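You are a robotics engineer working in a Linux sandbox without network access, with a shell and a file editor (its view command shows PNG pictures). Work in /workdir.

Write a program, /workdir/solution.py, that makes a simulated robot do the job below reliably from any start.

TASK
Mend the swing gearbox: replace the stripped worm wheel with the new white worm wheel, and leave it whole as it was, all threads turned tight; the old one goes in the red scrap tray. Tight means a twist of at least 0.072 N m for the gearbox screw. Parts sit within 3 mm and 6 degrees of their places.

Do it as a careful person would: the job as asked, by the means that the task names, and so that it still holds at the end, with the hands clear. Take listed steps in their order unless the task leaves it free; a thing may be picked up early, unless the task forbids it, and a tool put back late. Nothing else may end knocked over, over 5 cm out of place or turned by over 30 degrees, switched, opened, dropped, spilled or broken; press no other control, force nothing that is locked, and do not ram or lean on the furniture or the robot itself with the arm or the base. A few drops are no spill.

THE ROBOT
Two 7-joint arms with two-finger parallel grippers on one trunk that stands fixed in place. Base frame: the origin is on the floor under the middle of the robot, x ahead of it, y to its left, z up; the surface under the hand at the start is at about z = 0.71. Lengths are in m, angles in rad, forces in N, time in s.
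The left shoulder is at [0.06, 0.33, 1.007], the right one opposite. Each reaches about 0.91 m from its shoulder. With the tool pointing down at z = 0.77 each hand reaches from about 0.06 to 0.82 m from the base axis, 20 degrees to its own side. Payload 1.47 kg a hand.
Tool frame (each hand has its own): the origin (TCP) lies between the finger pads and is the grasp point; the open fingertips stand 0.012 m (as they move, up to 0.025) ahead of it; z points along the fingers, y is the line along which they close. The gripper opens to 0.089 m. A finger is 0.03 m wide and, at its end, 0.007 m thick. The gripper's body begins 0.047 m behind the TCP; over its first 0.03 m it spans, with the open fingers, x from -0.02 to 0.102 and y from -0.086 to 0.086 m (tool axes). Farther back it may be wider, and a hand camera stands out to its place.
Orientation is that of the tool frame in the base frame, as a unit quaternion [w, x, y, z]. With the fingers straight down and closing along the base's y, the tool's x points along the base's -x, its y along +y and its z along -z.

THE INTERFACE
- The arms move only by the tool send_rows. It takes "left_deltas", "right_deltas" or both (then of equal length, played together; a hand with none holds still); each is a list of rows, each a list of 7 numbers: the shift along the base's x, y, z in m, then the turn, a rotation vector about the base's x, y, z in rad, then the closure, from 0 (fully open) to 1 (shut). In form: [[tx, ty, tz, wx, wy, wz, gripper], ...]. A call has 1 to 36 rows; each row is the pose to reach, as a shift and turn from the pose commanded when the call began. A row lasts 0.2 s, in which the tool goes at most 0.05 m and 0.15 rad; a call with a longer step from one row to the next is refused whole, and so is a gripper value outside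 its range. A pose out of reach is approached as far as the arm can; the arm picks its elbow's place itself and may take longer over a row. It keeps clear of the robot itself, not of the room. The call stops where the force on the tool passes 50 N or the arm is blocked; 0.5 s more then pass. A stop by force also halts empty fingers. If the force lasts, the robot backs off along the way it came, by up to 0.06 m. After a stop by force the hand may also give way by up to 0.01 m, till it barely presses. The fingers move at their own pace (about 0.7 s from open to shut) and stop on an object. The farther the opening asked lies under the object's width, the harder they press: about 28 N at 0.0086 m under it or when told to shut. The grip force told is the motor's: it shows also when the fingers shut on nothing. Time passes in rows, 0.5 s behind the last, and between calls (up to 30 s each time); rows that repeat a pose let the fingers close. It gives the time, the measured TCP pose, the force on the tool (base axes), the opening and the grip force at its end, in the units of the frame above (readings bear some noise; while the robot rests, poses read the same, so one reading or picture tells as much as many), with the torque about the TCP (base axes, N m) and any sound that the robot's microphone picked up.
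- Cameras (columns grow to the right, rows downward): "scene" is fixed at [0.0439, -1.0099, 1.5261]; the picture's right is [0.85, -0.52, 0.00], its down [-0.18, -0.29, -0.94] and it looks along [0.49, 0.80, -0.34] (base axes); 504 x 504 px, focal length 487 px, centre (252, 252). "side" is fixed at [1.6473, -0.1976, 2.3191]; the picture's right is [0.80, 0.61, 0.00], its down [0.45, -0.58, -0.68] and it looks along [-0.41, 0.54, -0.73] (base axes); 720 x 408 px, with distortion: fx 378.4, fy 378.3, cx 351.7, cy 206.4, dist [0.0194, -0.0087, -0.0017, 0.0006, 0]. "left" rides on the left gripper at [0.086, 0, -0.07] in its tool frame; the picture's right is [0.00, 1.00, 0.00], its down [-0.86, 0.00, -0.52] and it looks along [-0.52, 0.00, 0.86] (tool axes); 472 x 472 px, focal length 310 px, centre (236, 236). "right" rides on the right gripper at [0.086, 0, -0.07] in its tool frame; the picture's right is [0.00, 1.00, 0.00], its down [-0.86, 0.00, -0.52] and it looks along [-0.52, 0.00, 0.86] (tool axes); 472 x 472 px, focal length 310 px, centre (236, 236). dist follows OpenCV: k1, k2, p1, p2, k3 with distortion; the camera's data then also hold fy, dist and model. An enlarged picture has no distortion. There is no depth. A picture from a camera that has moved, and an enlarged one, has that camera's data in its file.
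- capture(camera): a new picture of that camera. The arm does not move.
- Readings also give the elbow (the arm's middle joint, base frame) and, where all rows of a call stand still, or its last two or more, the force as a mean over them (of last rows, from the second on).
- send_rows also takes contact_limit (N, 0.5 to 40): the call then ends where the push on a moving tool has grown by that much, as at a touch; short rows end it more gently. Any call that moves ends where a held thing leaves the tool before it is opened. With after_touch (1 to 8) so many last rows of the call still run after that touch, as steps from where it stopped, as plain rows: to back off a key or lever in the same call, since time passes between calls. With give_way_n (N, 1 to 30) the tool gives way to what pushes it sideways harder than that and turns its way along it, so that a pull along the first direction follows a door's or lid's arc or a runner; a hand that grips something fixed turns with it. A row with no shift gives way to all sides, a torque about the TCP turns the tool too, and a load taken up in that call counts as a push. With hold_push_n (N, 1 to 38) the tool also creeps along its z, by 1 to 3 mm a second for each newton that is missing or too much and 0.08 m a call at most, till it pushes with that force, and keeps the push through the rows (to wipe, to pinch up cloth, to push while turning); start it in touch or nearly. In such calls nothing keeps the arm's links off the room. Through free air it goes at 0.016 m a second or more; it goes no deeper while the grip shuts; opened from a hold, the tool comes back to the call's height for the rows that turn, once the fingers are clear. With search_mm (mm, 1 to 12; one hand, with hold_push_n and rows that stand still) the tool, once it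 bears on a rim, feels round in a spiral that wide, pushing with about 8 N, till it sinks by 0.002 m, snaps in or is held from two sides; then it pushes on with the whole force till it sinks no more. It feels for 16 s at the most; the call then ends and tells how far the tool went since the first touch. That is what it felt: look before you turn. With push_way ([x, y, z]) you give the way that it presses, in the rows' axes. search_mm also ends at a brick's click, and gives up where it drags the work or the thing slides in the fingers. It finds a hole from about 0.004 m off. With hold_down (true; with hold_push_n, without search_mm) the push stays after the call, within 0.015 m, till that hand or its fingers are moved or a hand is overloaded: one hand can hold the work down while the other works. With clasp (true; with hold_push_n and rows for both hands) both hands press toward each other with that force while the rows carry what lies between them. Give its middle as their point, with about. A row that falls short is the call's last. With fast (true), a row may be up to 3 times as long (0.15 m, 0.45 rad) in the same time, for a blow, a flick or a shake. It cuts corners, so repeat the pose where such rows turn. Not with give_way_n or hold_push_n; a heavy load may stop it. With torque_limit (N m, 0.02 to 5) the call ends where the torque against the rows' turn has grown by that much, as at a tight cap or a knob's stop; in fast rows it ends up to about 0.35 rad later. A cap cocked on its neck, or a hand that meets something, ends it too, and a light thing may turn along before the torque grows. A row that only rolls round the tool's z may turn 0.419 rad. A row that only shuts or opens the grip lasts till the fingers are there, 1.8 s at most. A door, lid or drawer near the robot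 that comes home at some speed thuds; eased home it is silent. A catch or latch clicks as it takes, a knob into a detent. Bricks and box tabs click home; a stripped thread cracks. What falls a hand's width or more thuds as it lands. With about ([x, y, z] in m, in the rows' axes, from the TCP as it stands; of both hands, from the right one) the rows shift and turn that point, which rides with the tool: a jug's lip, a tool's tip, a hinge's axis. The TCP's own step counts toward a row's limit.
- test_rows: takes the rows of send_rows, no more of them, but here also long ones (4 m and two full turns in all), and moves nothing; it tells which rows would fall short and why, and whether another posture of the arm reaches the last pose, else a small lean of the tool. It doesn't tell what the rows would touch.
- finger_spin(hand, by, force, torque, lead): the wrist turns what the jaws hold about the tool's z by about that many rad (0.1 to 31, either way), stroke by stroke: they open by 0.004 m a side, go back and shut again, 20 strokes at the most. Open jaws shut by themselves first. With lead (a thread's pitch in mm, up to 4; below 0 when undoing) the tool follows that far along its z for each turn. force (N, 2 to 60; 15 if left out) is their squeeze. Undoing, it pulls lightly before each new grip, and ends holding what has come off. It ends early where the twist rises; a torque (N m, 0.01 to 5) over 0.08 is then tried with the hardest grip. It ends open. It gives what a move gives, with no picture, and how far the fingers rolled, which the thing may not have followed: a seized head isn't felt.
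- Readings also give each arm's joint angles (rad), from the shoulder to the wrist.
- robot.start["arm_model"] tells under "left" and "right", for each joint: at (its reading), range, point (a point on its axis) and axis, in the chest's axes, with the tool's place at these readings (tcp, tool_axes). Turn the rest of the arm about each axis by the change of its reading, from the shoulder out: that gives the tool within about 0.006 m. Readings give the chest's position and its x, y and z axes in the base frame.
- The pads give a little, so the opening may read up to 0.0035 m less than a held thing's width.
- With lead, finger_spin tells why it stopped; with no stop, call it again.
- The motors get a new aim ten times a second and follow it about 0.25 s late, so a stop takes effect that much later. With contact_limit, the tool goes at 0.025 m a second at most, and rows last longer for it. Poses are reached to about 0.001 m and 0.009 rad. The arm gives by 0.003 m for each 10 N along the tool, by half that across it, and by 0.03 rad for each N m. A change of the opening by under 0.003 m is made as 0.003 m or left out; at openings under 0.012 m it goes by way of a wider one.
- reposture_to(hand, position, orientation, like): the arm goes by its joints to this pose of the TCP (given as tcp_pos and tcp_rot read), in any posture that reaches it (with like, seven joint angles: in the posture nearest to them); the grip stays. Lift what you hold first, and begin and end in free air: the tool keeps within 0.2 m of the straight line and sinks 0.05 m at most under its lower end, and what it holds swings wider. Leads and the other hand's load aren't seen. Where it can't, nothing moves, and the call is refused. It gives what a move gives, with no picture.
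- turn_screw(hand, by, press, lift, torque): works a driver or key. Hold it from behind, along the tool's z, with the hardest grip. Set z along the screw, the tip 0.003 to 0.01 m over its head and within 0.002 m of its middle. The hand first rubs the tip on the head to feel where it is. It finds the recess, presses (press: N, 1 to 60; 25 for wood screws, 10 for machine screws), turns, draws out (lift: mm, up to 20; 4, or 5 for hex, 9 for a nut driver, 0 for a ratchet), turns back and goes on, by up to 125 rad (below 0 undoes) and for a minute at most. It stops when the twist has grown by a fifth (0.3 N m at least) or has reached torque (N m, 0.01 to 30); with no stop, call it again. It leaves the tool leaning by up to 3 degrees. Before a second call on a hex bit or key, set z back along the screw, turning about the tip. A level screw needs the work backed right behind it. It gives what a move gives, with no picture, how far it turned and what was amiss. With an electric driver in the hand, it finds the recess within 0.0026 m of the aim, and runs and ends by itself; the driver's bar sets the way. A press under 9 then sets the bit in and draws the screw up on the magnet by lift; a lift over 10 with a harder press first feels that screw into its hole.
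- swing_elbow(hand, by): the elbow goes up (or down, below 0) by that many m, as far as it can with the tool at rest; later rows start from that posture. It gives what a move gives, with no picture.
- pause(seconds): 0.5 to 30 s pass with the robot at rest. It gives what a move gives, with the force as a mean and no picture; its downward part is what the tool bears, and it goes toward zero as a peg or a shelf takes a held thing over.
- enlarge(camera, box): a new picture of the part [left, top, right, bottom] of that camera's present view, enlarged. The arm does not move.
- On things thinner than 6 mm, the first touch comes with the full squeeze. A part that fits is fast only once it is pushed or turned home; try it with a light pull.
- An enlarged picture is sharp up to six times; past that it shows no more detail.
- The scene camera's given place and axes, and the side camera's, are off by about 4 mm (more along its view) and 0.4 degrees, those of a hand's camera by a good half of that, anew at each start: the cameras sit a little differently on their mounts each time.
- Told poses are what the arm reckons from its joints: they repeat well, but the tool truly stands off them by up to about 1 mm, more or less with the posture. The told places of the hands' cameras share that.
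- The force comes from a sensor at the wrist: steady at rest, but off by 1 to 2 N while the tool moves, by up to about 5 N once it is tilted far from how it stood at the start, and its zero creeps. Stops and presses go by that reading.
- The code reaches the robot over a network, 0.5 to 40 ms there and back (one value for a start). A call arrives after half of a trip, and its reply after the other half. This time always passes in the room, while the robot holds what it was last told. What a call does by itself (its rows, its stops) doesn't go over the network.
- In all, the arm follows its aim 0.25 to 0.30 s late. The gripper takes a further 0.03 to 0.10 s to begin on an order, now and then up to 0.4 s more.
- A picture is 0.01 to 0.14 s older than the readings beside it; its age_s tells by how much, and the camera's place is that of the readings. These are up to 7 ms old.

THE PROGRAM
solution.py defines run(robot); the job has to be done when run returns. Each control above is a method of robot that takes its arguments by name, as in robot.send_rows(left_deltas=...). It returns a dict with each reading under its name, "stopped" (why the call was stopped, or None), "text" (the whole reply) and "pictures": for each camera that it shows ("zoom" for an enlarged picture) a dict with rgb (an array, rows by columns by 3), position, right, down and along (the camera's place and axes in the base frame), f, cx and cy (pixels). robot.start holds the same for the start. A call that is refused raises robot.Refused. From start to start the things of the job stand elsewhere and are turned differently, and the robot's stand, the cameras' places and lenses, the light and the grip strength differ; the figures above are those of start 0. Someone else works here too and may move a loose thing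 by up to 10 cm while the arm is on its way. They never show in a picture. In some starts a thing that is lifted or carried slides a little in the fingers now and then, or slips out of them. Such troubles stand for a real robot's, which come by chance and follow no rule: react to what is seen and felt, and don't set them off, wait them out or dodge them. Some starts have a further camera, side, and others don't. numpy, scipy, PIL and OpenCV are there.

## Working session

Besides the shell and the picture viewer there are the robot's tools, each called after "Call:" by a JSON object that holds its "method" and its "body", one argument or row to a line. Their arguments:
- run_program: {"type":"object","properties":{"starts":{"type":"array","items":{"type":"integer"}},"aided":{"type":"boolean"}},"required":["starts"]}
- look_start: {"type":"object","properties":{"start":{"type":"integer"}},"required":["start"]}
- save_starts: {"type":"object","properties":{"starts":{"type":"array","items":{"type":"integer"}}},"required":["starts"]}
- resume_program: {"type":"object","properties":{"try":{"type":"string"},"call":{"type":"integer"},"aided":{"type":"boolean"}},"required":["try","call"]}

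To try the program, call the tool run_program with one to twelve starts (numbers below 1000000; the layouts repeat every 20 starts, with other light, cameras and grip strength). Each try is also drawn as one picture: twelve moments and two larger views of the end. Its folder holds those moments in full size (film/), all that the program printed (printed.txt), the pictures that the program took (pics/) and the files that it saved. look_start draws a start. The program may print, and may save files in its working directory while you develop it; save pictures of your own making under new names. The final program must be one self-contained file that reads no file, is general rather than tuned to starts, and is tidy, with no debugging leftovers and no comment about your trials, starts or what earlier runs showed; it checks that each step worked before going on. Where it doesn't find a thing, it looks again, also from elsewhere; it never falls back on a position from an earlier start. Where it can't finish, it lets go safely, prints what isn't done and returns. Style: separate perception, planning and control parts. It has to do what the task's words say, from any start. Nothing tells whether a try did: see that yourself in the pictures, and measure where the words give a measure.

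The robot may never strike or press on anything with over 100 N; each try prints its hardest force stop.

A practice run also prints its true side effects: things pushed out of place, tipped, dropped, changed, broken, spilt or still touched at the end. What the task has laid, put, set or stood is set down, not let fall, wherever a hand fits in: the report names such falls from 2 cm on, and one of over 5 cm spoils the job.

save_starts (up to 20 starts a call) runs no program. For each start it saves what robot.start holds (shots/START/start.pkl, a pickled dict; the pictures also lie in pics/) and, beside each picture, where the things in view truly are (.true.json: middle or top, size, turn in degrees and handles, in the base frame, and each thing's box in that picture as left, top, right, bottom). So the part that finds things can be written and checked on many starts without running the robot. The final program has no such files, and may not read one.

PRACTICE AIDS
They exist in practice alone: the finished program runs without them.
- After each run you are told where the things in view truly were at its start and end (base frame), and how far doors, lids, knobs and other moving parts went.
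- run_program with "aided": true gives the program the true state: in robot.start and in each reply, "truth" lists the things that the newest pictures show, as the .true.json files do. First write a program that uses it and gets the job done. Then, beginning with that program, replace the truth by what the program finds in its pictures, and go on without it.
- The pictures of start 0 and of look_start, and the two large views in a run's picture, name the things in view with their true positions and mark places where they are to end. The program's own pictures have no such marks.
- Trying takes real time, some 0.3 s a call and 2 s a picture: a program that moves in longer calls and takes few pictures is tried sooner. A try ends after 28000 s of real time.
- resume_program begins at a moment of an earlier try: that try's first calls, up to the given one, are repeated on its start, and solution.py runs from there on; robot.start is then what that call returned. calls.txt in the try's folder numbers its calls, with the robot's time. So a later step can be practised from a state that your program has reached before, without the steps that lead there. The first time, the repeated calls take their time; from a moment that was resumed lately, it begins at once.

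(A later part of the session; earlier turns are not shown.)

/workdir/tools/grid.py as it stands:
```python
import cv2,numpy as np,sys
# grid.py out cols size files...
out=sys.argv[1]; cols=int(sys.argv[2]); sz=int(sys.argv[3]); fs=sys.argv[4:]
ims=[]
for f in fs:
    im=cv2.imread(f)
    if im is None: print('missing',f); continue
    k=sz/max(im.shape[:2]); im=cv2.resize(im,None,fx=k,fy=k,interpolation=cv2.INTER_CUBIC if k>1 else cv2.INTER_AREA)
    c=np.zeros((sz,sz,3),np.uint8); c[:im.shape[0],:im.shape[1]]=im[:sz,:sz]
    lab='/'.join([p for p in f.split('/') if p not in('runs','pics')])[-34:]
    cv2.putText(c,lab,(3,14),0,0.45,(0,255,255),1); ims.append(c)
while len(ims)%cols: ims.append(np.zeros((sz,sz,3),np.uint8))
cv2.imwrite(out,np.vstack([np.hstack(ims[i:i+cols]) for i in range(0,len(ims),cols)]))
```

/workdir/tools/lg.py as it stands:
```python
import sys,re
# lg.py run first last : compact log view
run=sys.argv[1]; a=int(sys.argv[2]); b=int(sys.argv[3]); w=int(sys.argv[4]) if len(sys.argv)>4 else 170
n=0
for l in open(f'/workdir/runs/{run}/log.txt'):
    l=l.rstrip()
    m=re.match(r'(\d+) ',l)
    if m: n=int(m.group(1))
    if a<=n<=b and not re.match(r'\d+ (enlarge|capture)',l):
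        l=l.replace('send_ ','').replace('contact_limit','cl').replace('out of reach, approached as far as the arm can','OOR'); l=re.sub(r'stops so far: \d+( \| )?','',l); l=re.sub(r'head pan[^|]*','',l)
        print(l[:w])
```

```bash
cd /workdir && python3 tools/grid.py tmp/g.png 5 380 runs/017_start1/p{024,185,222,243,265,271,273,359,374,382,383,386,391,414,437}.png; python3 tools/lg.py 017_start1 360 393 150;  python3 tools/lg.py 017_start1 236 246 250; python3 tools/lg.py 017_start1 290 301 150
```

```text
360 634 l 0.3806 0.1505 1.0297 F 0.0 0.5 0.0 Tz 0.0 o 0.0598 J7 1.96 n=3
361 637 l 0.4012 0.0511 1.0 F 0.0 0.7 2.2 Tz 0.02 o 0.0598 J7 0.6 n=12
362 641 r 0.6095 -0.1072 0.8756 F -0.1 -0.6 -0.3 Tz -0.01 o 0.0515 J7 1.763 n=14
364 642 r 0.6097 -0.1075 0.8749 F 0.0 -0.7 -0.3 Tz -0.01 o 0.0515 J7 1.763 n=3
366 644 r 0.6106 -0.107 0.7865 F -0.2 -0.6 -0.3 Tz -0.01 o 0.0515 J7 1.724 n=3
367 646 r 0.6097 -0.1071 0.7461 F 0.0 -0.8 -0.3 Tz -0.01 o 0.0515 J7 1.707 n=2 cl=4
368 647 r 0.6097 -0.1065 0.746 F -0.1 -0.6 0.0 Tz 0.01 o 0.0335 J7 1.707 n=3
369 649 r 0.6093 -0.1072 0.7861 F -0.2 -0.5 -1.0 Tz -0.01 o 0.0335 J7 1.724 n=5
##   truth blue screwdriver [0.612, -0.188, 0.773] -89.0 0
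371 651 r 0.4203 -0.2697 0.9491 F -0.2 -0.7 -1.2 Tz -0.01 o 0.0335 J7 1.923 n=10
372 654 r 0.4007 -0.1419 1.0683 F -0.6 0.4 -2.2 Tz -0.06 o 0.0335 J7 1.183 n=11
373 655 r 0.4005 -0.092 1.0679 F -0.9 0.5 -1.8 Tz -0.09 o 0.0335 J7 1.112 n=3
##   truth blue screwdriver [0.401, -0.084, 0.987] -98.0 87
375 661 l 0.4003 -0.071 1.0 F -0.6 0.9 2.4 Tz 0.09 o 0.0598 J7 0.576 n=4 cl=4
376 662 l 0.4002 -0.071 0.9999 F -0.4 0.5 2.5 Tz 0.22 o 0.0274 J7 0.576 n=3
377 664 r 0.4004 -0.0924 1.0679 F -0.8 0.5 -1.2 Tz -0.09 o 0.0551 J7 1.112 n=3
378 667 r 0.401 -0.0803 1.0598 F -0.1 -0.6 -0.5 Tz -0.01 o 0.0551 J7 2.264 n=13
379 668 r 0.4006 -0.0803 1.0599 F -0.8 -0.8 -0.2 Tz -0.01 o 0.0335 J7 2.264 n=3
380 670 l 0.4003 -0.0711 0.9999 F -0.4 0.9 2.3 Tz 0.07 o 0.0605 J7 0.578 n=3
381 672 l 0.4005 0.0676 0.9999 F -0.2 0.3 2.6 Tz 0.05 o 0.0605 J7 0.602 n=4
384 673 l 0.4005 0.1676 1.0 F -0.6 1.3 2.6 Tz 0.1 o 0.0605 J7 0.593 n=3
## tighten [0.633 0.024]
385 678 r 0.6341 0.0236 0.9815 F 0.0 -0.8 -0.3 Tz 0.0 o 0.0335 J7 -0.545 n=21
##   truth blue screwdriver [0.637, 0.026, 0.908] 50.0 87
387 679 r 0.6335 0.0247 0.9616 F -0.2 -0.8 -0.5 Tz -0.01 o 0.0335 J7 -0.545 n=1
388 680 r 0.6335 0.0233 0.9601 F -0.3 -0.9 -0.5 Tz 0.0 o 0.0335 J7 -0.541 n=1
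389 680 r 0.6322 0.0246 0.9609 F -0.3 -0.8 -0.5 Tz -0.01 o 0.0335 J7 -0.545 n=1
390 681 r 0.6334 0.0232 0.9614 F -0.1 -0.8 -0.5 Tz 0.0 o 0.0335 J7 -0.546 n=1
##   truth blue screwdriver [0.636, 0.026, 0.888] 51.0 87
392 744 turn_ r 0.6307 0.0137 0.9561 F 0.0 -0.7 -1.4 Tz -0.01 o 0.0335 J7 2.412 by=20 press=10 lift=4 torque=0.12 turned: 3.351 | stopped: the bit has
393 745 r 0.6307 0.0137 0.9518 F -1.2 -1.4 10.2 Tz -0.01 o 0.0335 J7 2.41 n=5 hold_push_n=10
##   inhand gripped brass clutch collar [-0.6  0.5 20.9] 0 -90.0
## fit brass clutch collar
237 382 r 0.5302 -0.0994 0.7559 F -0.1 -0.5 -0.5 Tz -0.01 o 0.0184 J7 -1.56 n=3
##   truth brass clutch collar [0.531, -0.099, 0.735] -90.0 0
##   inhand lifted brass clutch collar [-0.2  0.8 20.9] 0 -90.0
239 385 r 0.6655 -0.0041 0.8526 F -0.1 -0.5 -0.1 Tz -0.01 o 0.0184 J7 -1.669 n=9
240 385 r 0.6645 -0.0054 0.8537 F 0.1 -0.5 -0.4 Tz -0.01 o 0.0184 J7 -1.66 n=1
241 386 r 0.6652 -0.005 0.8526 F -0.2 -0.6 -0.3 Tz -0.01 o 0.0184 J7 -1.669 n=1
242 387 r 0.6653 -0.0052 0.8537 F -0.3 -0.5 -0.5 Tz -0.01 o 0.0184 J7 -1.662 n=1
##   truth brass clutch collar [0.666, -0.005, 0.833] -90.0 0
##   inhand carried brass clutch collar [-0.3  0.6 20.7] 0 -90.0
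244 388 r 0.6651 -0.0052 0.8457 F -0.6 -0.7 -0.6 Tz -0.01 o 0.0184 J7 -1.66 n=2 cl=4 stopped in row 1 (right hand): touch
##   short by 0.0297
245 396 r 0.6632 -0.0067 0.8154 F 0.2 0.0 0.3 Tz -0.01 o 0.0184 J7 -1.642 n=11 hold_push_n=10 search_mm=3 the right tool went since the first touch: [-0.0017, -0.0017, -0.0002] | stopped in row 11 (right hand): it sank and bears again, or is held fro
##   short by -0.0006
##   truth brass clutch collar [0.664, -0.006, 0.795] -91.0 0
##   inhand seated brass clutch collar [-0.   0.6 20.4] 0 -91.0
290 460 r 0.634 0.0228 0.8024 F 0.0 -1.1 -0.5 Tz -0.02 o 0.0158 J7 -2.353 n=14
291 463 r 0.6328 0.0247 0.8013 F -3.6 -1.7 -0.1 Tz 0.0 o 0.0086 J7 2.473 n=14
292 467 r 0.6329 0.0246 0.8022 F -0.4 -0.7 -0.2 Tz -0.01 o 0.0158 J7 -2.346 n=14
293 470 r 0.6327 0.0249 0.8019 F -1.0 1.2 -0.5 Tz -0.02 o 0.0086 J7 2.468 n=14
294 474 r 0.6335 0.0241 0.8021 F -0.4 -0.8 -0.3 Tz -0.01 o 0.0155 J7 -2.354 n=14
295 478 r 0.6329 0.0247 0.8013 F -1.5 1.0 -0.2 Tz 0.0 o 0.0086 J7 2.459 n=14
296 481 r 0.6331 0.0238 0.8031 F -0.5 -0.9 -0.5 Tz -0.01 o 0.0158 J7 -2.353 n=14
297 485 r 0.6329 0.0245 0.8017 F -3.5 -1.8 -0.2 Tz -0.02 o 0.0086 J7 2.471 n=14
298 488 r 0.6341 0.0243 0.8027 F -0.2 -0.7 0.0 Tz -0.01 o 0.0155 J7 -2.346 n=14
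299 491 r 0.634 0.0235 0.8038 F -0.4 -1.4 1.0 Tz 0.0 o 0.0 J7 -0.271 n=14 stopped in row 8 (right hand): the held thing left the tool; the commanded p
300 492 r 0.6341 0.0236 0.8038 F -0.3 -0.6 -0.4 Tz 0.0 o 0.0158 J7 -0.271 n=3
301 493 r 0.6335 0.0239 0.8705 F -0.1 -0.5 0.2 Tz 0.0 o 0.0158 J7 -0.279 n=2
## spin [ 0.633 -0.036] -1
```

View /workdir/tmp/g.png

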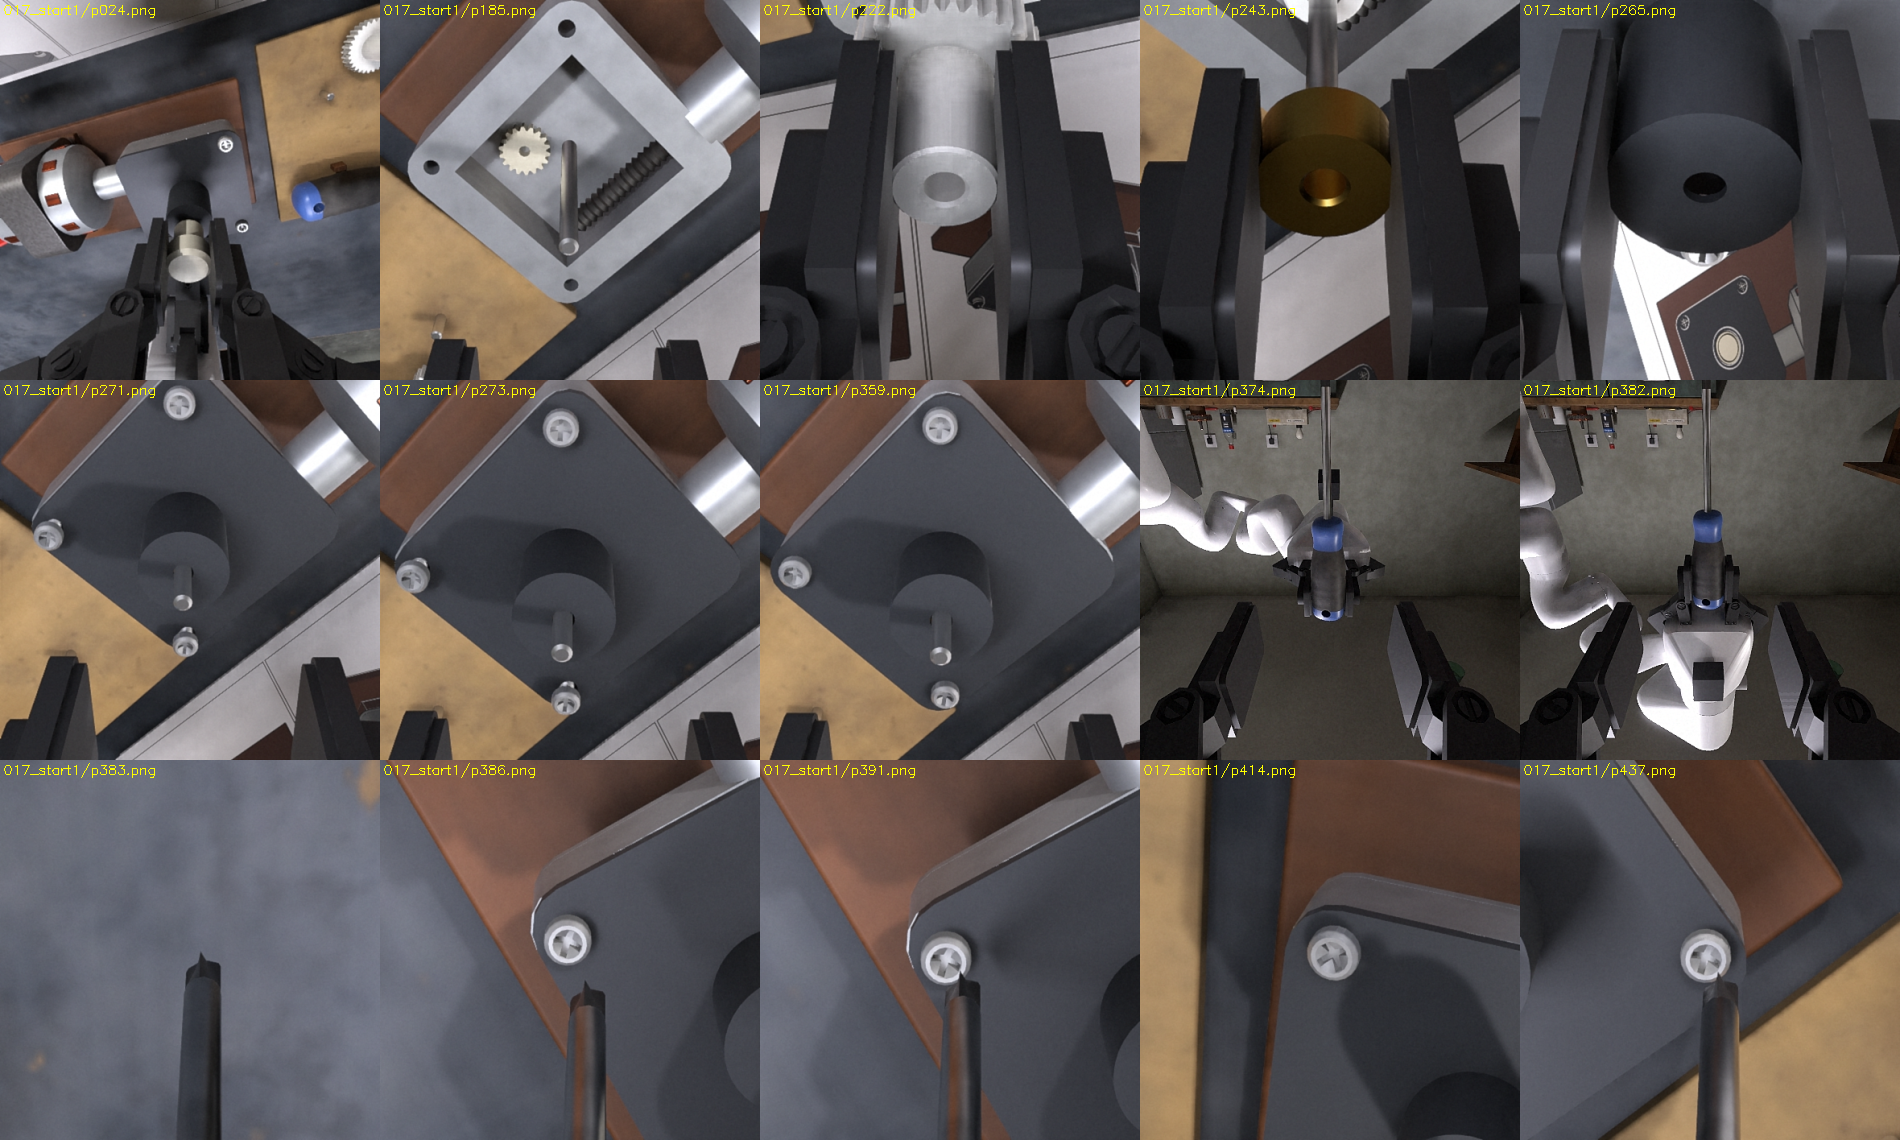

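```bash
cd /workdir; ls; ls runs; cat src/control.py; cat src/devlog.py
```

```text
pics
runs
shots
solution.py
src
start0
tmp
tools
002_start0
003_start0
004_start0
005_start0
006_start0
007_start0
008_start0
009_start0
010_start0
011_start0
012_start0
013_start0
013_start1
013_start2
013_start3
014_start0
015_start0
016_start1
016_start17
016_start18
016_start8
017_start1
017_start17
017_start18
017_start8
import numpy as np, cv2, pickle
from dataclasses import dataclass
from scipy.spatial.transform import Rotation
np.set_printoptions(precision=4,suppress=True,linewidth=160)

UP = np.array([0.0, 0.0, 1.0])
FULL_GAP = 0.089
FINGERTIP = 0.0248
SHOULDERS = {"left": np.array([0.06, 0.33]), "right": np.array([0.06, -0.33])}
ROLL_RANGE = 2.6

class Unfinished(Exception):
    pass

def wrap(angle):
    return (angle + np.pi) % (2 * np.pi) - np.pi

def unit(angle):
    return np.array([np.cos(angle), np.sin(angle)])

def bearing(v):
    return float(np.arctan2(v[1], v[0]))

def at(xy, z):
    return np.array([xy[0], xy[1], z])

def turn(rotvec):
    return Rotation.from_rotvec(rotvec).as_matrix()

def tool_axes(heading, lean=(0, 0, 0)):
    c, s = np.cos(heading), np.sin(heading)
    return turn(lean) @ np.array([[c, s, 0], [s, -c, 0], [0, 0, -1.0]])

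def lean_towards(direction, angle):
    """The lean that moves the wrist toward a compass direction."""
    return angle * at(unit(direction + np.pi / 2), 0)

class Arm:
    def __init__(self, robot, side):
        self.robot, self.side = robot, side
        self.shoulder = SHOULDERS[side]
        self.read(robot.start)
        self.gap = min(self.opening + 0.0005, FULL_GAP)
        roll = robot.start[side + "_joint angles"][6]
        self.heading = self.azimuth(self.pos) + (roll if side == "left" else -roll)
        self.sync()

    def read(self, reply):
        self.reply = reply
        w, x, y, z = reply[self.side + "_tcp_rot"]
        self.pos = np.array(reply[self.side + "_tcp_pos"])
        self.axes = Rotation.from_quat([x, y, z, w]).as_matrix()
        self.force = np.array(reply.get(self.side + "_mean force", reply[self.side + "_ft_force"]))
        self.torque = np.array(reply[self.side + "_torque"])
        self.opening = reply[self.side + "_opening"]

    def measured(self, near):
        z = self.axes[:, 2]
        axis = np.cross(-UP, z)
        size = np.linalg.norm(axis)
        lean = axis / max(size, 1e-9) * np.arctan2(size, -z[2])
        heading = bearing((turn(-lean) @ self.axes)[:, 0])
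        return self.pos.copy(), near + wrap(heading - near), lean

    def sync(self):
        self.aim, self.heading, self.lean = self.measured(self.heading)

    def resync(self):
        roll = self.reply[self.side + "_joint angles"][6]
        self.heading = self.azimuth(self.pos) + (roll if self.side == "left" else -roll)
        self.sync()

    def azimuth(self, pos):
        return bearing(np.asarray(pos)[:2] - self.shoulder)

    def nearest_heading(self, pos, wish):
        base = self.azimuth(pos)
        return base + np.clip(wrap(wish - base), -ROLL_RANGE, ROLL_RANGE)

    def interpolate(self, waypoints, step):
        """Cut a route into poses that lie one row apart."""
        last, poses = (self.aim, self.heading, self.lean), []
        for pos, heading, lean, gap in waypoints:
            shift, roll = np.linalg.norm(pos - last[0]), abs(heading - last[1])
            tilt = np.linalg.norm(lean - last[2])
            only_rolls = shift < 0.001 and tilt < 1e-9 and np.linalg.norm(lean) < 0.01
            count = int(np.ceil(max(1, shift / step, (tilt + roll) / (0.41 if only_rolls else 0.14))))
            for k in range(1, count + 1):
                poses.append((*(a + (b - a) * k / count for a, b in zip(last, (pos, heading, lean))), gap))
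            last = (pos, heading, lean)
        return poses

    def rows(self, poses):
        origin, spin, rows = tool_axes(self.heading, self.lean), np.zeros(3), []
        for pos, heading, lean, gap in poses:
            short = Rotation.from_matrix(tool_axes(heading, lean) @ origin.T).as_rotvec()
            long = short * (1 - 2 * np.pi / max(np.linalg.norm(short), 1e-9))
            spin = min((short, long), key=lambda v: np.linalg.norm(v - spin))
            rows.append([float(v) for v in (*(pos - self.aim), *spin, np.clip(1 - gap / FULL_GAP, 0, 1))])
        return rows

    def follow(self, waypoints, step=0.04, **options):
        poses = self.interpolate(waypoints, step)
        for first in range(0, len(poses), 36):
            part = poses[first:first + 36]
            self.read(self.robot.send_rows(**{self.side + "_deltas": self.rows(part)}, **options))
            self.aim, self.heading, self.lean, self.gap = part[-1]
            if self.reply["stopped"] or "hold_push_n" in options:
                if np.linalg.norm(self.lean) < 0.3:
                    self.resync()
                else:
                    self.sync()
                break
        return self.reply["stopped"]

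    def waypoint(self, pos=None, heading=None, lean=None, gap=None):
        return (self.aim.copy() if pos is None else np.array(pos, float),
                self.heading if heading is None else heading,
                self.lean.copy() if lean is None else np.array(lean, float),
                self.gap if gap is None else gap)

    def move(self, pos=None, heading=None, lean=None, gap=None, dwell=0, step=0.04, **options):
        return self.follow([self.waypoint(pos, heading, lean, gap)] * (1 + dwell), step, **options)

    def shift(self, offset, **options):
        return self.move(self.aim + offset, **options)

    def grip(self, gap):
        self.move(gap=gap, dwell=2)

    def settle(self, tolerance=0.0003):
        """Take out what is left between the pose asked for and the pose read."""
        goal = self.waypoint()
        for _ in range(3):
            pos, heading, lean = self.measured(self.heading)
            if np.linalg.norm(pos - goal[0]) < tolerance and np.linalg.norm(lean - goal[2]) < 0.004:
                break
            self.aim, self.heading, self.lean = pos, heading, lean
            self.follow([goal])

    def travel(self, pos, heading, height, gap=None):
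        """Go up to a height, across, and down to a pose with the fingers pointing down."""
        upright = np.zeros(3)
        over = at(pos, max(height, pos[2]))
        route = [self.waypoint(at(self.aim, max(height, self.aim[2])), lean=upright)]
        meanwhile = 0.14 * np.linalg.norm(over - route[0][0]) / 0.04
        partway = heading - np.clip(heading - self.heading, -meanwhile, meanwhile)
        if abs(partway - self.heading) > 0.3:
            route.append(self.waypoint(route[0][0], partway, upright, gap))
        route.append(self.waypoint(over, heading, upright, gap))
        if over[2] > pos[2]:
            route.append(self.waypoint(pos, heading, upright, gap))
        return self.follow(route)

    def act(self, name, **options):
        self.read(getattr(self.robot, name)(hand=self.side, **options))
        self.resync()
        return self.reply["stopped"]

    def rest(self, seconds=0.5):
        self.read(self.robot.pause(seconds=seconds))

import pickle, traceback
class Logged:
    """development wrapper: logs every call"""
    SKIP=('time_s','left_','right_','chest','right joints','left joints','head pan')
    def __init__(s,robot):
        s.r=robot; s.start=robot.start; s.Refused=robot.Refused; s.f=open('log.txt','w'); s.n=0; s.known={}; s.last=robot.start; s.label=''
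    def note(s,*a):
        print('##',*a,file=s.f,flush=True)
    def __getattr__(s,name):
        fn=getattr(s.r,name)
        def call(**kw):
            d=fn(**kw); s.n+=1
            side='left' if ('left_deltas' in kw or kw.get('hand')=='left' or kw.get('camera')=='left') else 'right'
            ex=' | '.join(l for l in d.get('text','').split('\n') if not l.startswith(s.SKIP)).replace("the force on the tool changed by as much as was asked; the commanded pose now lies on the row's line, as far along as the tool got",'touch')
            opts={k:(len(v) if k.endswith('deltas') else v) for k,v in kw.items() if k not in('hand','camera')}
            if side+'_tcp_pos' in d:
                s.last=d
                print(s.n,f"{d['time_s']:.0f}",name[:5],side[0],*d[side+'_tcp_pos'],'F',*d[side+'_ft_force'],'Tz',d[side+'_torque'][2],'o',d[side+'_opening'],'J7',d[side+'_joint angles'][6],' '.join(f"{k.replace('left_deltas','n').replace('right_deltas','n')}={v}" for k,v in opts.items()),ex[:300],file=s.f,flush=True)
            else: print(s.n,name,opts,ex[:300],file=s.f,flush=True)
            if name in('capture','enlarge'):
                for p in d['pictures'].values():
                    q={k:v for k,v in p.items() if k!='rgb'}; q['truth']=d.get('truth'); q['label']=s.label; q['side']=side
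                    q['tcp']=d.get(side+'_tcp_pos'); q['rot']=d.get(side+'_tcp_rot'); q['opening']=d.get(side+'_opening')
                    pickle.dump(q,open(f'p{s.n:03d}.pkl','wb')); cv2.imwrite(f'p{s.n:03d}.png',p['rgb'][:,:,::-1])
                for t in d.get('truth') or []:
                    if 'centre' in t and t['name']!='gearbox screw':
                        o=s.known.get(t['name'])
                        if o is None or np.linalg.norm(np.array(o['centre'])-t['centre'])>0.0025 or abs(o.get('tilt',0)-t.get('tilt',0))>1: s.note('  truth',t['name'],t['centre'],t.get('yaw'),t.get('tilt'))
                        s.known[t['name']]=t
            return d
        return call
```

```bash
cd /workdir; cat src/job0.py; ls tools; wc tools/*
```

```text
TABLE = 0.71
@dataclass(frozen=True)
class Part:
    name: str
    height: float
    width: float
    depth: float
    seat: float
KNOB = Part("cream pull knob", 0.026, 0.0216, 0.019, 0.100)
COVER = Part("black gearbox cover", 0.031, 0.0268, 0.017, 0.063)
COLLAR = Part("brass clutch collar", 0.010, 0.0187, 0.0088, 0.080)
OLD = Part("stripped worm wheel", 0.036, 0.0145, 0.015, 0.044)
NEW = Part("white worm wheel", 0.036, 0.0145, 0.015, 0.044)
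SPINDLE_TOP = TABLE + 0.113
PLATE_TOP = TABLE + 0.0667
HEAD_TOP = TABLE + 0.0703
SAFE = TABLE + 0.2
HOVER = 0.08
WORK = np.radians(135)
HANDOVER = np.array([0.40, -0.08, 1.0])
DRIVER_SLOPE = np.radians(3.4)
TIP = 0.176
CAM = np.array([0.086, 0, -0.07])

def zoom(robot, arm, point, radius, label):
    robot.label = label
    q = arm.axes.T @ (point - arm.pos) - CAM
    d = q @ [-0.5166, 0, 0.8563]
    u, v = 236 + 309.5 * q[1] / d, 236 + 309.5 * (q @ [-0.8563, 0, -0.5166]) / d
    half = int(np.clip(309.5 * radius / d, 40, 236))
    u, v = (int(np.clip(c, half, 472 - half)) for c in (u, v))
    return robot.enlarge(camera=arm.side, box=[u - half, v - half, u + half, v + half])

def truth(reply, name):
    return [t for t in reply['truth'] if t['name'] == name]

def segment_distance(p, a, b):
    t = np.clip((p - a) @ (b - a) / ((b - a) @ (b - a)), 0, 1)
    return np.linalg.norm(p - a - t * (b - a))

def parking_spot(gearbox, axis, board, tray, taken, room, shared):
    best = None
    for x in np.arange(board[0] - 0.27, board[0] + 0.001, 0.01):
        for y in np.arange(-0.45, 0.3, 0.01):
            p = np.array([x, y])
            if segment_distance(p, gearbox, gearbox + 0.11 * unit(axis)) < 0.135: continue
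            if abs(x - board[0]) < 0.08 + room + 0.02 and abs(y - board[1]) < 0.113 + room + 0.02: continue
            if np.linalg.norm(p - tray) < 0.1 + room: continue
            if any(np.linalg.norm(p - q) < r + room + 0.035 for q, r in taken): continue
            if np.linalg.norm(p - SHOULDERS['right']) > 0.66 or shared and np.linalg.norm(p - SHOULDERS['left']) > 0.64: continue
            cost = np.linalg.norm(p - gearbox)
            if best is None or cost < best[0]: best = cost, p
    taken.append((best[1], room))
    return best[1]

class Job:
    def __init__(self, robot):
        self.robot = robot
        self.left, self.right = Arm(robot, 'left'), Arm(robot, 'right')

    def look(self, arm, part, xy, top, heading=None, radius=0.03):
        for _ in range(4):
            h = arm.nearest_heading(xy, WORK if heading is None else heading)
            arm.travel(at(xy, top + HOVER), h, SAFE if np.linalg.norm(xy - arm.aim[:2]) > 0.02 else 0, gap=part.width + 0.016)
            found = truth(zoom(self.robot, arm, at(xy, top), radius, part.name), part.name)
            if not found:
                self.robot.label = 'wide ' + part.name
                found = truth(self.robot.capture(camera=arm.side), part.name)
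            if not found: raise Unfinished('no ' + part.name)
            self.seen = found[0]
            new = np.array(found[0]['centre'][:2])
            if np.linalg.norm(new - xy) < 0.005: return new
            xy = new
        return xy

    def take(self, arm, part, xy, foot, heading=None, radius=0.03):
        self.robot.note('take', part.name)
        top = foot + part.height
        xy = self.look(arm, part, xy, top, heading, radius)
        z = top - part.depth + FINGERTIP
        arm.move(at(xy, z + part.depth + 0.008)); arm.settle()
        if arm.move(at(xy, z), contact_limit=4): raise Unfinished('touched ' + part.name)
        arm.grip(0)
        if abs(arm.opening - part.width) > 0.002: raise Unfinished('grip ' + part.name)
        self.inhand(arm, part, 'gripped')
        return xy

    def inhand(self, arm, part, label):
        r = zoom(self.robot, arm, arm.pos + arm.axes[:, 2] * (FINGERTIP - part.depth), 0.025, label + ' ' + part.name)
        for t in truth(r, part.name):
            self.robot.note('  inhand', label, part.name, (arm.axes.T @ (np.array(t['centre']) - arm.pos) * 1000).round(1), t.get('tilt'), t.get('yaw'))
        if abs(arm.opening - part.width) > 0.003:
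            self.robot.label = 'lost ' + part.name; self.robot.capture(camera=arm.side)
            raise Unfinished('lost ' + part.name)

    def hang(self, part):
        return FINGERTIP + part.height - part.depth

    def lift_off(self, arm, part):
        self.robot.note('lift', part.name)
        if arm.move(at(arm.aim, arm.aim[2] + 0.015), contact_limit=8) and abs(arm.opening - part.width) < 0.003: raise Unfinished('stuck ' + part.name)
        arm.move(at(arm.aim, SPINDLE_TOP + 0.02 + self.hang(part)), step=0.012)
        self.inhand(arm, part, 'lifted')

    def set_down(self, arm, part, xy, floor):
        self.robot.note('set down', part.name)
        z = floor + self.hang(part)
        arm.travel(at(xy, z + 0.02), arm.nearest_heading(xy, arm.heading), SPINDLE_TOP + 0.02 + self.hang(part))
        self.inhand(arm, part, 'carried')
        arm.move(at(xy, z - 0.004), contact_limit=3)
        arm.grip(part.width + 0.016)
        arm.move(at(xy, arm.aim[2] + HOVER))

    def fit(self, part, xy, heading):
        arm = self.right
        self.robot.note('fit', part.name)
        above = SPINDLE_TOP + self.hang(part)
        arm.move(at(arm.aim, arm.aim[2] + 0.02), step=0.01)
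        self.inhand(arm, part, 'lifted')
        arm.travel(at(xy, above + 0.004), heading, above + 0.02); arm.settle()
        self.inhand(arm, part, 'carried')
        z = TABLE + part.seat + self.hang(part)
        arm.move(at(xy, z - 0.003), contact_limit=4)
        self.robot.note('  short by', round(arm.pos[2] - z, 4))
        if arm.pos[2] - z > 0.0015:
            arm.move(dwell=10, hold_push_n=25 if part is KNOB else 10, search_mm=3)
            self.robot.note('  short by', round(arm.pos[2] - z, 4))
        self.inhand(arm, part, 'seated')
        arm.grip(part.width + 0.016)
        arm.move(at(xy, TABLE + part.seat + part.height + HOVER))
        self.robot.note('  ', truth(zoom(self.robot, arm, at(xy, TABLE + part.seat + part.height), 0.055, 'fitted ' + part.name), part.name)[0]['foot_top_z'])

    def screws(self, label):
        arm = self.right
        arm.travel(at(self.gearbox, TABLE + COVER.seat + COVER.height + HOVER), arm.nearest_heading(self.gearbox, WORK), SAFE, gap=0.043)
        r = zoom(self.robot, arm, at(self.gearbox, PLATE_TOP), 0.055, label)
        self.robot.note('  screws', [(t['centre'], t['tilt']) for t in truth(r, 'gearbox screw')])
        return [np.array(t['centre'][:2]) for t in truth(r, 'gearbox screw')]

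    def spin(self, xy, way):
        arm = self.right
        self.robot.note('spin', xy, way)
        first, last = (arm.azimuth(xy) + s * way * ROLL_RANGE for s in (-1, 1))
        z = PLATE_TOP + FINGERTIP
        arm.travel(at(xy, HEAD_TOP + HOVER), first, TABLE + 0.16, gap=0.016)
        zoom(self.robot, arm, at(xy, HEAD_TOP), 0.015, 'screw')
        arm.move(at(xy, z + 0.012)); arm.settle()
        arm.move(at(xy, z - 0.003), contact_limit=3)
        self.robot.note('  touch', round(arm.pos[2] - z, 4))
        z = arm.pos[2] + 0.0005
        arm.move(at(xy, z)); arm.settle()
        for stroke in range(14):
            rise = 0.0006
            low, high = at(xy, z), at(xy, z + rise)
            a, b = (low, high) if way > 0 else (high, low)
            arm.follow([arm.waypoint(a, gap=0), arm.waypoint(b, last, gap=0)])
            if way > 0 and stroke >= 7:
                arm.move(at(xy, z + 0.0028), dwell=2)
                free = arm.force[2] > -1.2
                arm.move(high)
                if free: break
            if way < 0 and stroke >= 7: break
            arm.follow([arm.waypoint(gap=0.016), arm.waypoint(a, first, gap=0.016)])
        arm.grip(0.016)
        arm.move(at(xy, TABLE + 0.16))

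    def fetch_driver(self):
        L, R = self.left, self.right
        self.robot.note('fetch driver')
        H = HANDOVER
        L.travel([0.38, 0.15, 1.03], np.pi / 2, 1.0, gap=0.06)
        L.move(H + [0, 0.13, 0], lean=[-np.pi / 2, 0, 0])
        for _ in range(2):
            g = at(self.driver - 0.08 * unit(self.driver_yaw), TABLE + 0.0365)
            R.travel(g + [0, 0, 0.13], R.nearest_heading(g, self.driver_yaw), SAFE, gap=0.052)
            self.robot.label = 'driver'
            t = truth(self.robot.capture(camera='right'), 'blue screwdriver')[0]
            self.driver, self.driver_yaw = np.array(t['centre'][:2]), np.radians(t['yaw'])
        g = at(self.driver - 0.08 * unit(self.driver_yaw), TABLE + 0.0365)
        self.cradle = g, R.nearest_heading(g, self.driver_yaw)
        R.move(g + [0, 0, 0.04], self.cradle[1]); R.move(g, contact_limit=4); R.grip(0)
        R.move(g + [0, 0, 0.04], step=0.01)
        self.robot.label = 'driver lifted'; self.robot.capture(camera='right')
        self.to_crosswise()
        self.robot.label = 'driver offered'; self.robot.capture(camera='left')
        L.move(H + [0, 0.008, 0], contact_limit=4); L.grip(0)
        R.grip(0.055)
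        R.move(H + [0, 0, 0.06], lean=[0, 0, 0], dwell=2); R.grip(0)
        L.grip(0.06); L.shift([0, 0.14, 0])
        self.robot.label = 'driver held'; self.robot.capture(camera='left')
        zoom(self.robot, R, R.pos + TIP * R.axes[:, 2], 0.02, 'tip')
        L.shift([0, 0.1, 0])

    def crosswise(self):
        lean = np.array([np.pi / 2 - DRIVER_SLOPE, 0, 0])
        return HANDOVER + [0, 0, 0.068] + turn(lean) @ [0, 0, 0.0125], lean

    def to_crosswise(self):
        R = self.right
        p, lean = self.crosswise()
        R.travel([0.42, -0.27, 0.95], -np.pi / 2, 0.9)
        R.move(p + [0, -0.05, 0], lean=lean); R.move(p, dwell=1)

    def return_driver(self):
        L, R = self.left, self.right
        self.robot.note('return driver')
        H = HANDOVER
        R.travel(H + [0, 0, 0.06], -np.pi / 2, 1.04)
        L.move(H + [0, 0.14, 0])
        self.robot.label = 'driver held'; self.robot.capture(camera='left')
        L.move(H + [0, 0.06, 0]); L.move(H + [0, 0.008, 0], contact_limit=4); L.grip(0)
        R.grip(0.055)
        p, lean = self.crosswise()
        R.move(p, lean=lean, dwell=2); R.grip(0)
        L.grip(0.06); L.shift([0, 0.14, 0])
        R.move(p + [0, -0.05, 0]); R.move([0.42, -0.27, 0.95], lean=[0, 0, 0])
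        g, heading = self.cradle
        R.travel(g + [0, 0, 0.03], heading, 0.9)
        self.robot.label = 'driver over cradle'; self.robot.capture(camera='right')
        R.move(g - [0, 0, 0.003], contact_limit=3); R.grip(0.052); R.move(g + [0, 0, 0.13])
        self.robot.label = 'driver'; self.robot.capture(camera='right')
        L.move([0.38, 0.2, 1.03], lean=[0, 0, 0])

    def tighten(self, xy):
        R = self.right
        self.robot.note('tighten', xy)
        reach = np.linalg.norm(xy - R.shoulder)
        lean = lean_towards(R.azimuth(xy) + np.pi, max(0, reach - 0.68) / 0.42)
        z = tool_axes(0, lean)[:, 2]
        heading = R.azimuth(xy) + 0.5
        R.follow([R.waypoint(at(R.aim, max(R.aim[2], SPINDLE_TOP + 0.012 + TIP))), R.waypoint(at(xy, SPINDLE_TOP + 0.012) - TIP * z, heading, lean), R.waypoint(at(xy, HEAD_TOP + 0.025) - TIP * z, heading, lean)])
        zoom(self.robot, R, at(xy, HEAD_TOP + 0.012), 0.02, 'tip and head')
        R.move(at(xy, HEAD_TOP + 0.005) - TIP * z); R.settle()
        zoom(self.robot, R, at(xy, HEAD_TOP), 0.02, 'tip over head')
        for _ in range(3):
            if R.act('turn_screw', by=20, press=10, lift=4, torque=0.12): break
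        R.move(dwell=4, hold_push_n=10)
        for k in range(12):
            R.move(heading=R.heading - 0.1, dwell=2)
            if R.torque[2] > 0.17: break
        R.move(heading=R.heading + 0.04)
        R.move(at(R.aim, SPINDLE_TOP + 0.012 + TIP - 0.03), step=0.01)

    def run(self):
        robot, L, R = self.robot, self.left, self.right
        T = {t['name']: t for t in robot.start['truth']}
        xy = lambda n: np.array(T[n]['centre'][:2])
        self.gearbox, axis = xy(COVER.name), np.radians(T['pedestal fan motor']['yaw']) + np.pi
        self.driver, self.driver_yaw = xy('blue screwdriver'), np.radians(T['blue screwdriver']['yaw'])
        board, tray, new = xy('gear board'), xy('red scrap tray'), xy(NEW.name)
        taken = []
        spot = {p: parking_spot(self.gearbox, axis, board, tray, taken, room, p is OLD) for p, room in ((COVER, 0.055), (COLLAR, 0.02), (KNOB, 0.02), (OLD, 0.02))}
        robot.note('spots', [s.round(3) for s in spot.values()])
        L.travel([0.38, 0.22, 1.03], np.pi / 2, 1.0, gap=0)
        p = at(board + [-0.05, 0.05], 1.04); R.travel(p, R.nearest_heading(p, np.pi), 1.0, gap=0)
        robot.label = 'survey board'; robot.capture(camera='right')
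        g = self.gearbox
        top = TABLE + KNOB.seat + KNOB.height
        for rel, hs in ((2.0, (0.15, 0.08)), (2.0 - np.pi, (0.08, 0.15))):
            for h in hs:
                R.travel(at(g, top + h), R.azimuth(g) + rel, 0, gap=0.04)
                r = zoom(robot, R, at(g, top - 0.03), 0.06, 'calibrate')
        t = truth(r, COVER.name)[0]; g = self.gearbox = np.array(t['centre'][:2])
        # hold the gearbox down and pull the knob
        side = float(np.clip(axis % (2 * np.pi) + np.pi / 2, np.radians(135), np.radians(165))) if axis % (2 * np.pi) < np.radians(115) else np.radians(190)
        self.take(R, KNOB, g, TABLE + KNOB.seat, heading=side + np.pi, radius=0.055)
        lean = lean_towards(side, np.radians(60)); heading = side - np.pi / 2
        tool_z = tool_axes(heading, lean)[:, 2]
        press = at(g + 0.028 * unit(side), PLATE_TOP + 0.006) - FINGERTIP * tool_z
        L.move(press + at(0.08 * unit(side), 0.12) + [0, 0.08, 0], heading, lean)
        L.move(press + at(0.03 * unit(side), 0.03)); L.move(press + [0, 0, 0.008])
        L.move(press - [0, 0, 0.01], contact_limit=5)
        L.move(dwell=6, hold_push_n=22, push_way=[0, 0, -1], hold_down=True)
        robot.label = 'holding'; robot.capture(camera='right')
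        for k in range(12):
            R.shift([0, 0, 0.002])
            if 'pop' in R.reply['text'] or k > 2 and R.force[2] > -2: break
        L.move(press + at(0.03 * unit(side), 0.03)); L.move(press + at(0.08 * unit(side), 0.12) + [0, 0.08, 0])
        L.move([0.38, 0.22, 1.03], np.pi / 2, [0, 0, 0])
        self.lift_off(R, KNOB); knob_heading = R.heading
        self.set_down(R, KNOB, spot[KNOB], TABLE)
        for s in self.screws('seated'): self.spin(s, 1)
        self.screws('free')
        for part in (COVER, COLLAR, OLD):
            g = self.gearbox = self.take(R, part, g, TABLE + part.seat, radius=0.055)
            if part is COVER: cover_yaw = np.radians(self.seen['yaw'])
            self.lift_off(R, part); self.set_down(R, part, spot[part], TABLE)
        R.travel(at(g, SPINDLE_TOP + HOVER), R.nearest_heading(g, WORK), SAFE); zoom(robot, R, at(g, TABLE + 0.08), 0.055, 'empty')
        R.travel([0.4, -0.35, SAFE], 2.0, SAFE)
        L.travel(at(tray, SAFE), np.pi / 2, SAFE); robot.label = 'tray'
        tray = np.array(truth(robot.capture(camera='left'), 'red scrap tray')[0]['centre'][:2])
        self.take(L, OLD, spot[OLD], TABLE, heading=np.pi / 2)
        L.shift([0, 0, 0.02], step=0.01); self.inhand(L, OLD, 'lifted')
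        self.set_down(L, OLD, tray, TABLE + 0.004); robot.label = 'tray'; robot.capture(camera='left')
        L.travel([0.38, 0.22, 1.03], np.pi / 2, 1.0)
        self.take(R, NEW, new, TABLE + 0.008, heading=np.pi - 0.01); self.fit(NEW, g, R.nearest_heading(g, R.heading))
        self.take(R, COLLAR, spot[COLLAR], TABLE); self.fit(COLLAR, g, R.heading)
        self.take(R, COVER, spot[COVER], TABLE, radius=0.055); self.fit(COVER, g, R.heading + wrap(cover_yaw - np.radians(self.seen['yaw'])))
        for s in self.screws('loose'): self.spin(s, -1)
        screws = self.screws('run down')
        self.fetch_driver()
        for s in screws: self.tighten(s)
        self.return_driver()
        self.screws('tight')
        self.take(R, KNOB, spot[KNOB], TABLE, heading=knob_heading); self.fit(KNOB, g, knob_heading)
        R.grip(0); R.move(at(g, top + FINGERTIP + 0.015)); R.move(at(g, top + FINGERTIP - 0.004), contact_limit=4)
        R.move(dwell=8, hold_push_n=35); R.move(at(g, top + HOVER), gap=0.04)
        robot.note(truth(zoom(robot, R, at(g, top - 0.03), 0.06, 'end'), KNOB.name)[0]['foot_top_z'])
        R.shift([-0.05, 0, 0.05])

def run(robot):
    robot = Logged(robot)
    try:
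        Job(robot).run(); print('done')
    except Exception as e:
        robot.note(traceback.format_exc()); print('FAILED', repr(e), robot.n)
base.py
ev.py
grid.py
lg.py
mont.py
pl.py
rect.py
summ.py
  67  292 4031 tools/base.py
  11   58  644 tools/ev.py
  13   53  713 tools/grid.py
  11   56  570 tools/lg.py
   7   22  342 tools/mont.py
   3    8  156 tools/pl.py
  17   47 1073 tools/rect.py
  10   27  587 tools/summ.py
 139  563 8116 total
```

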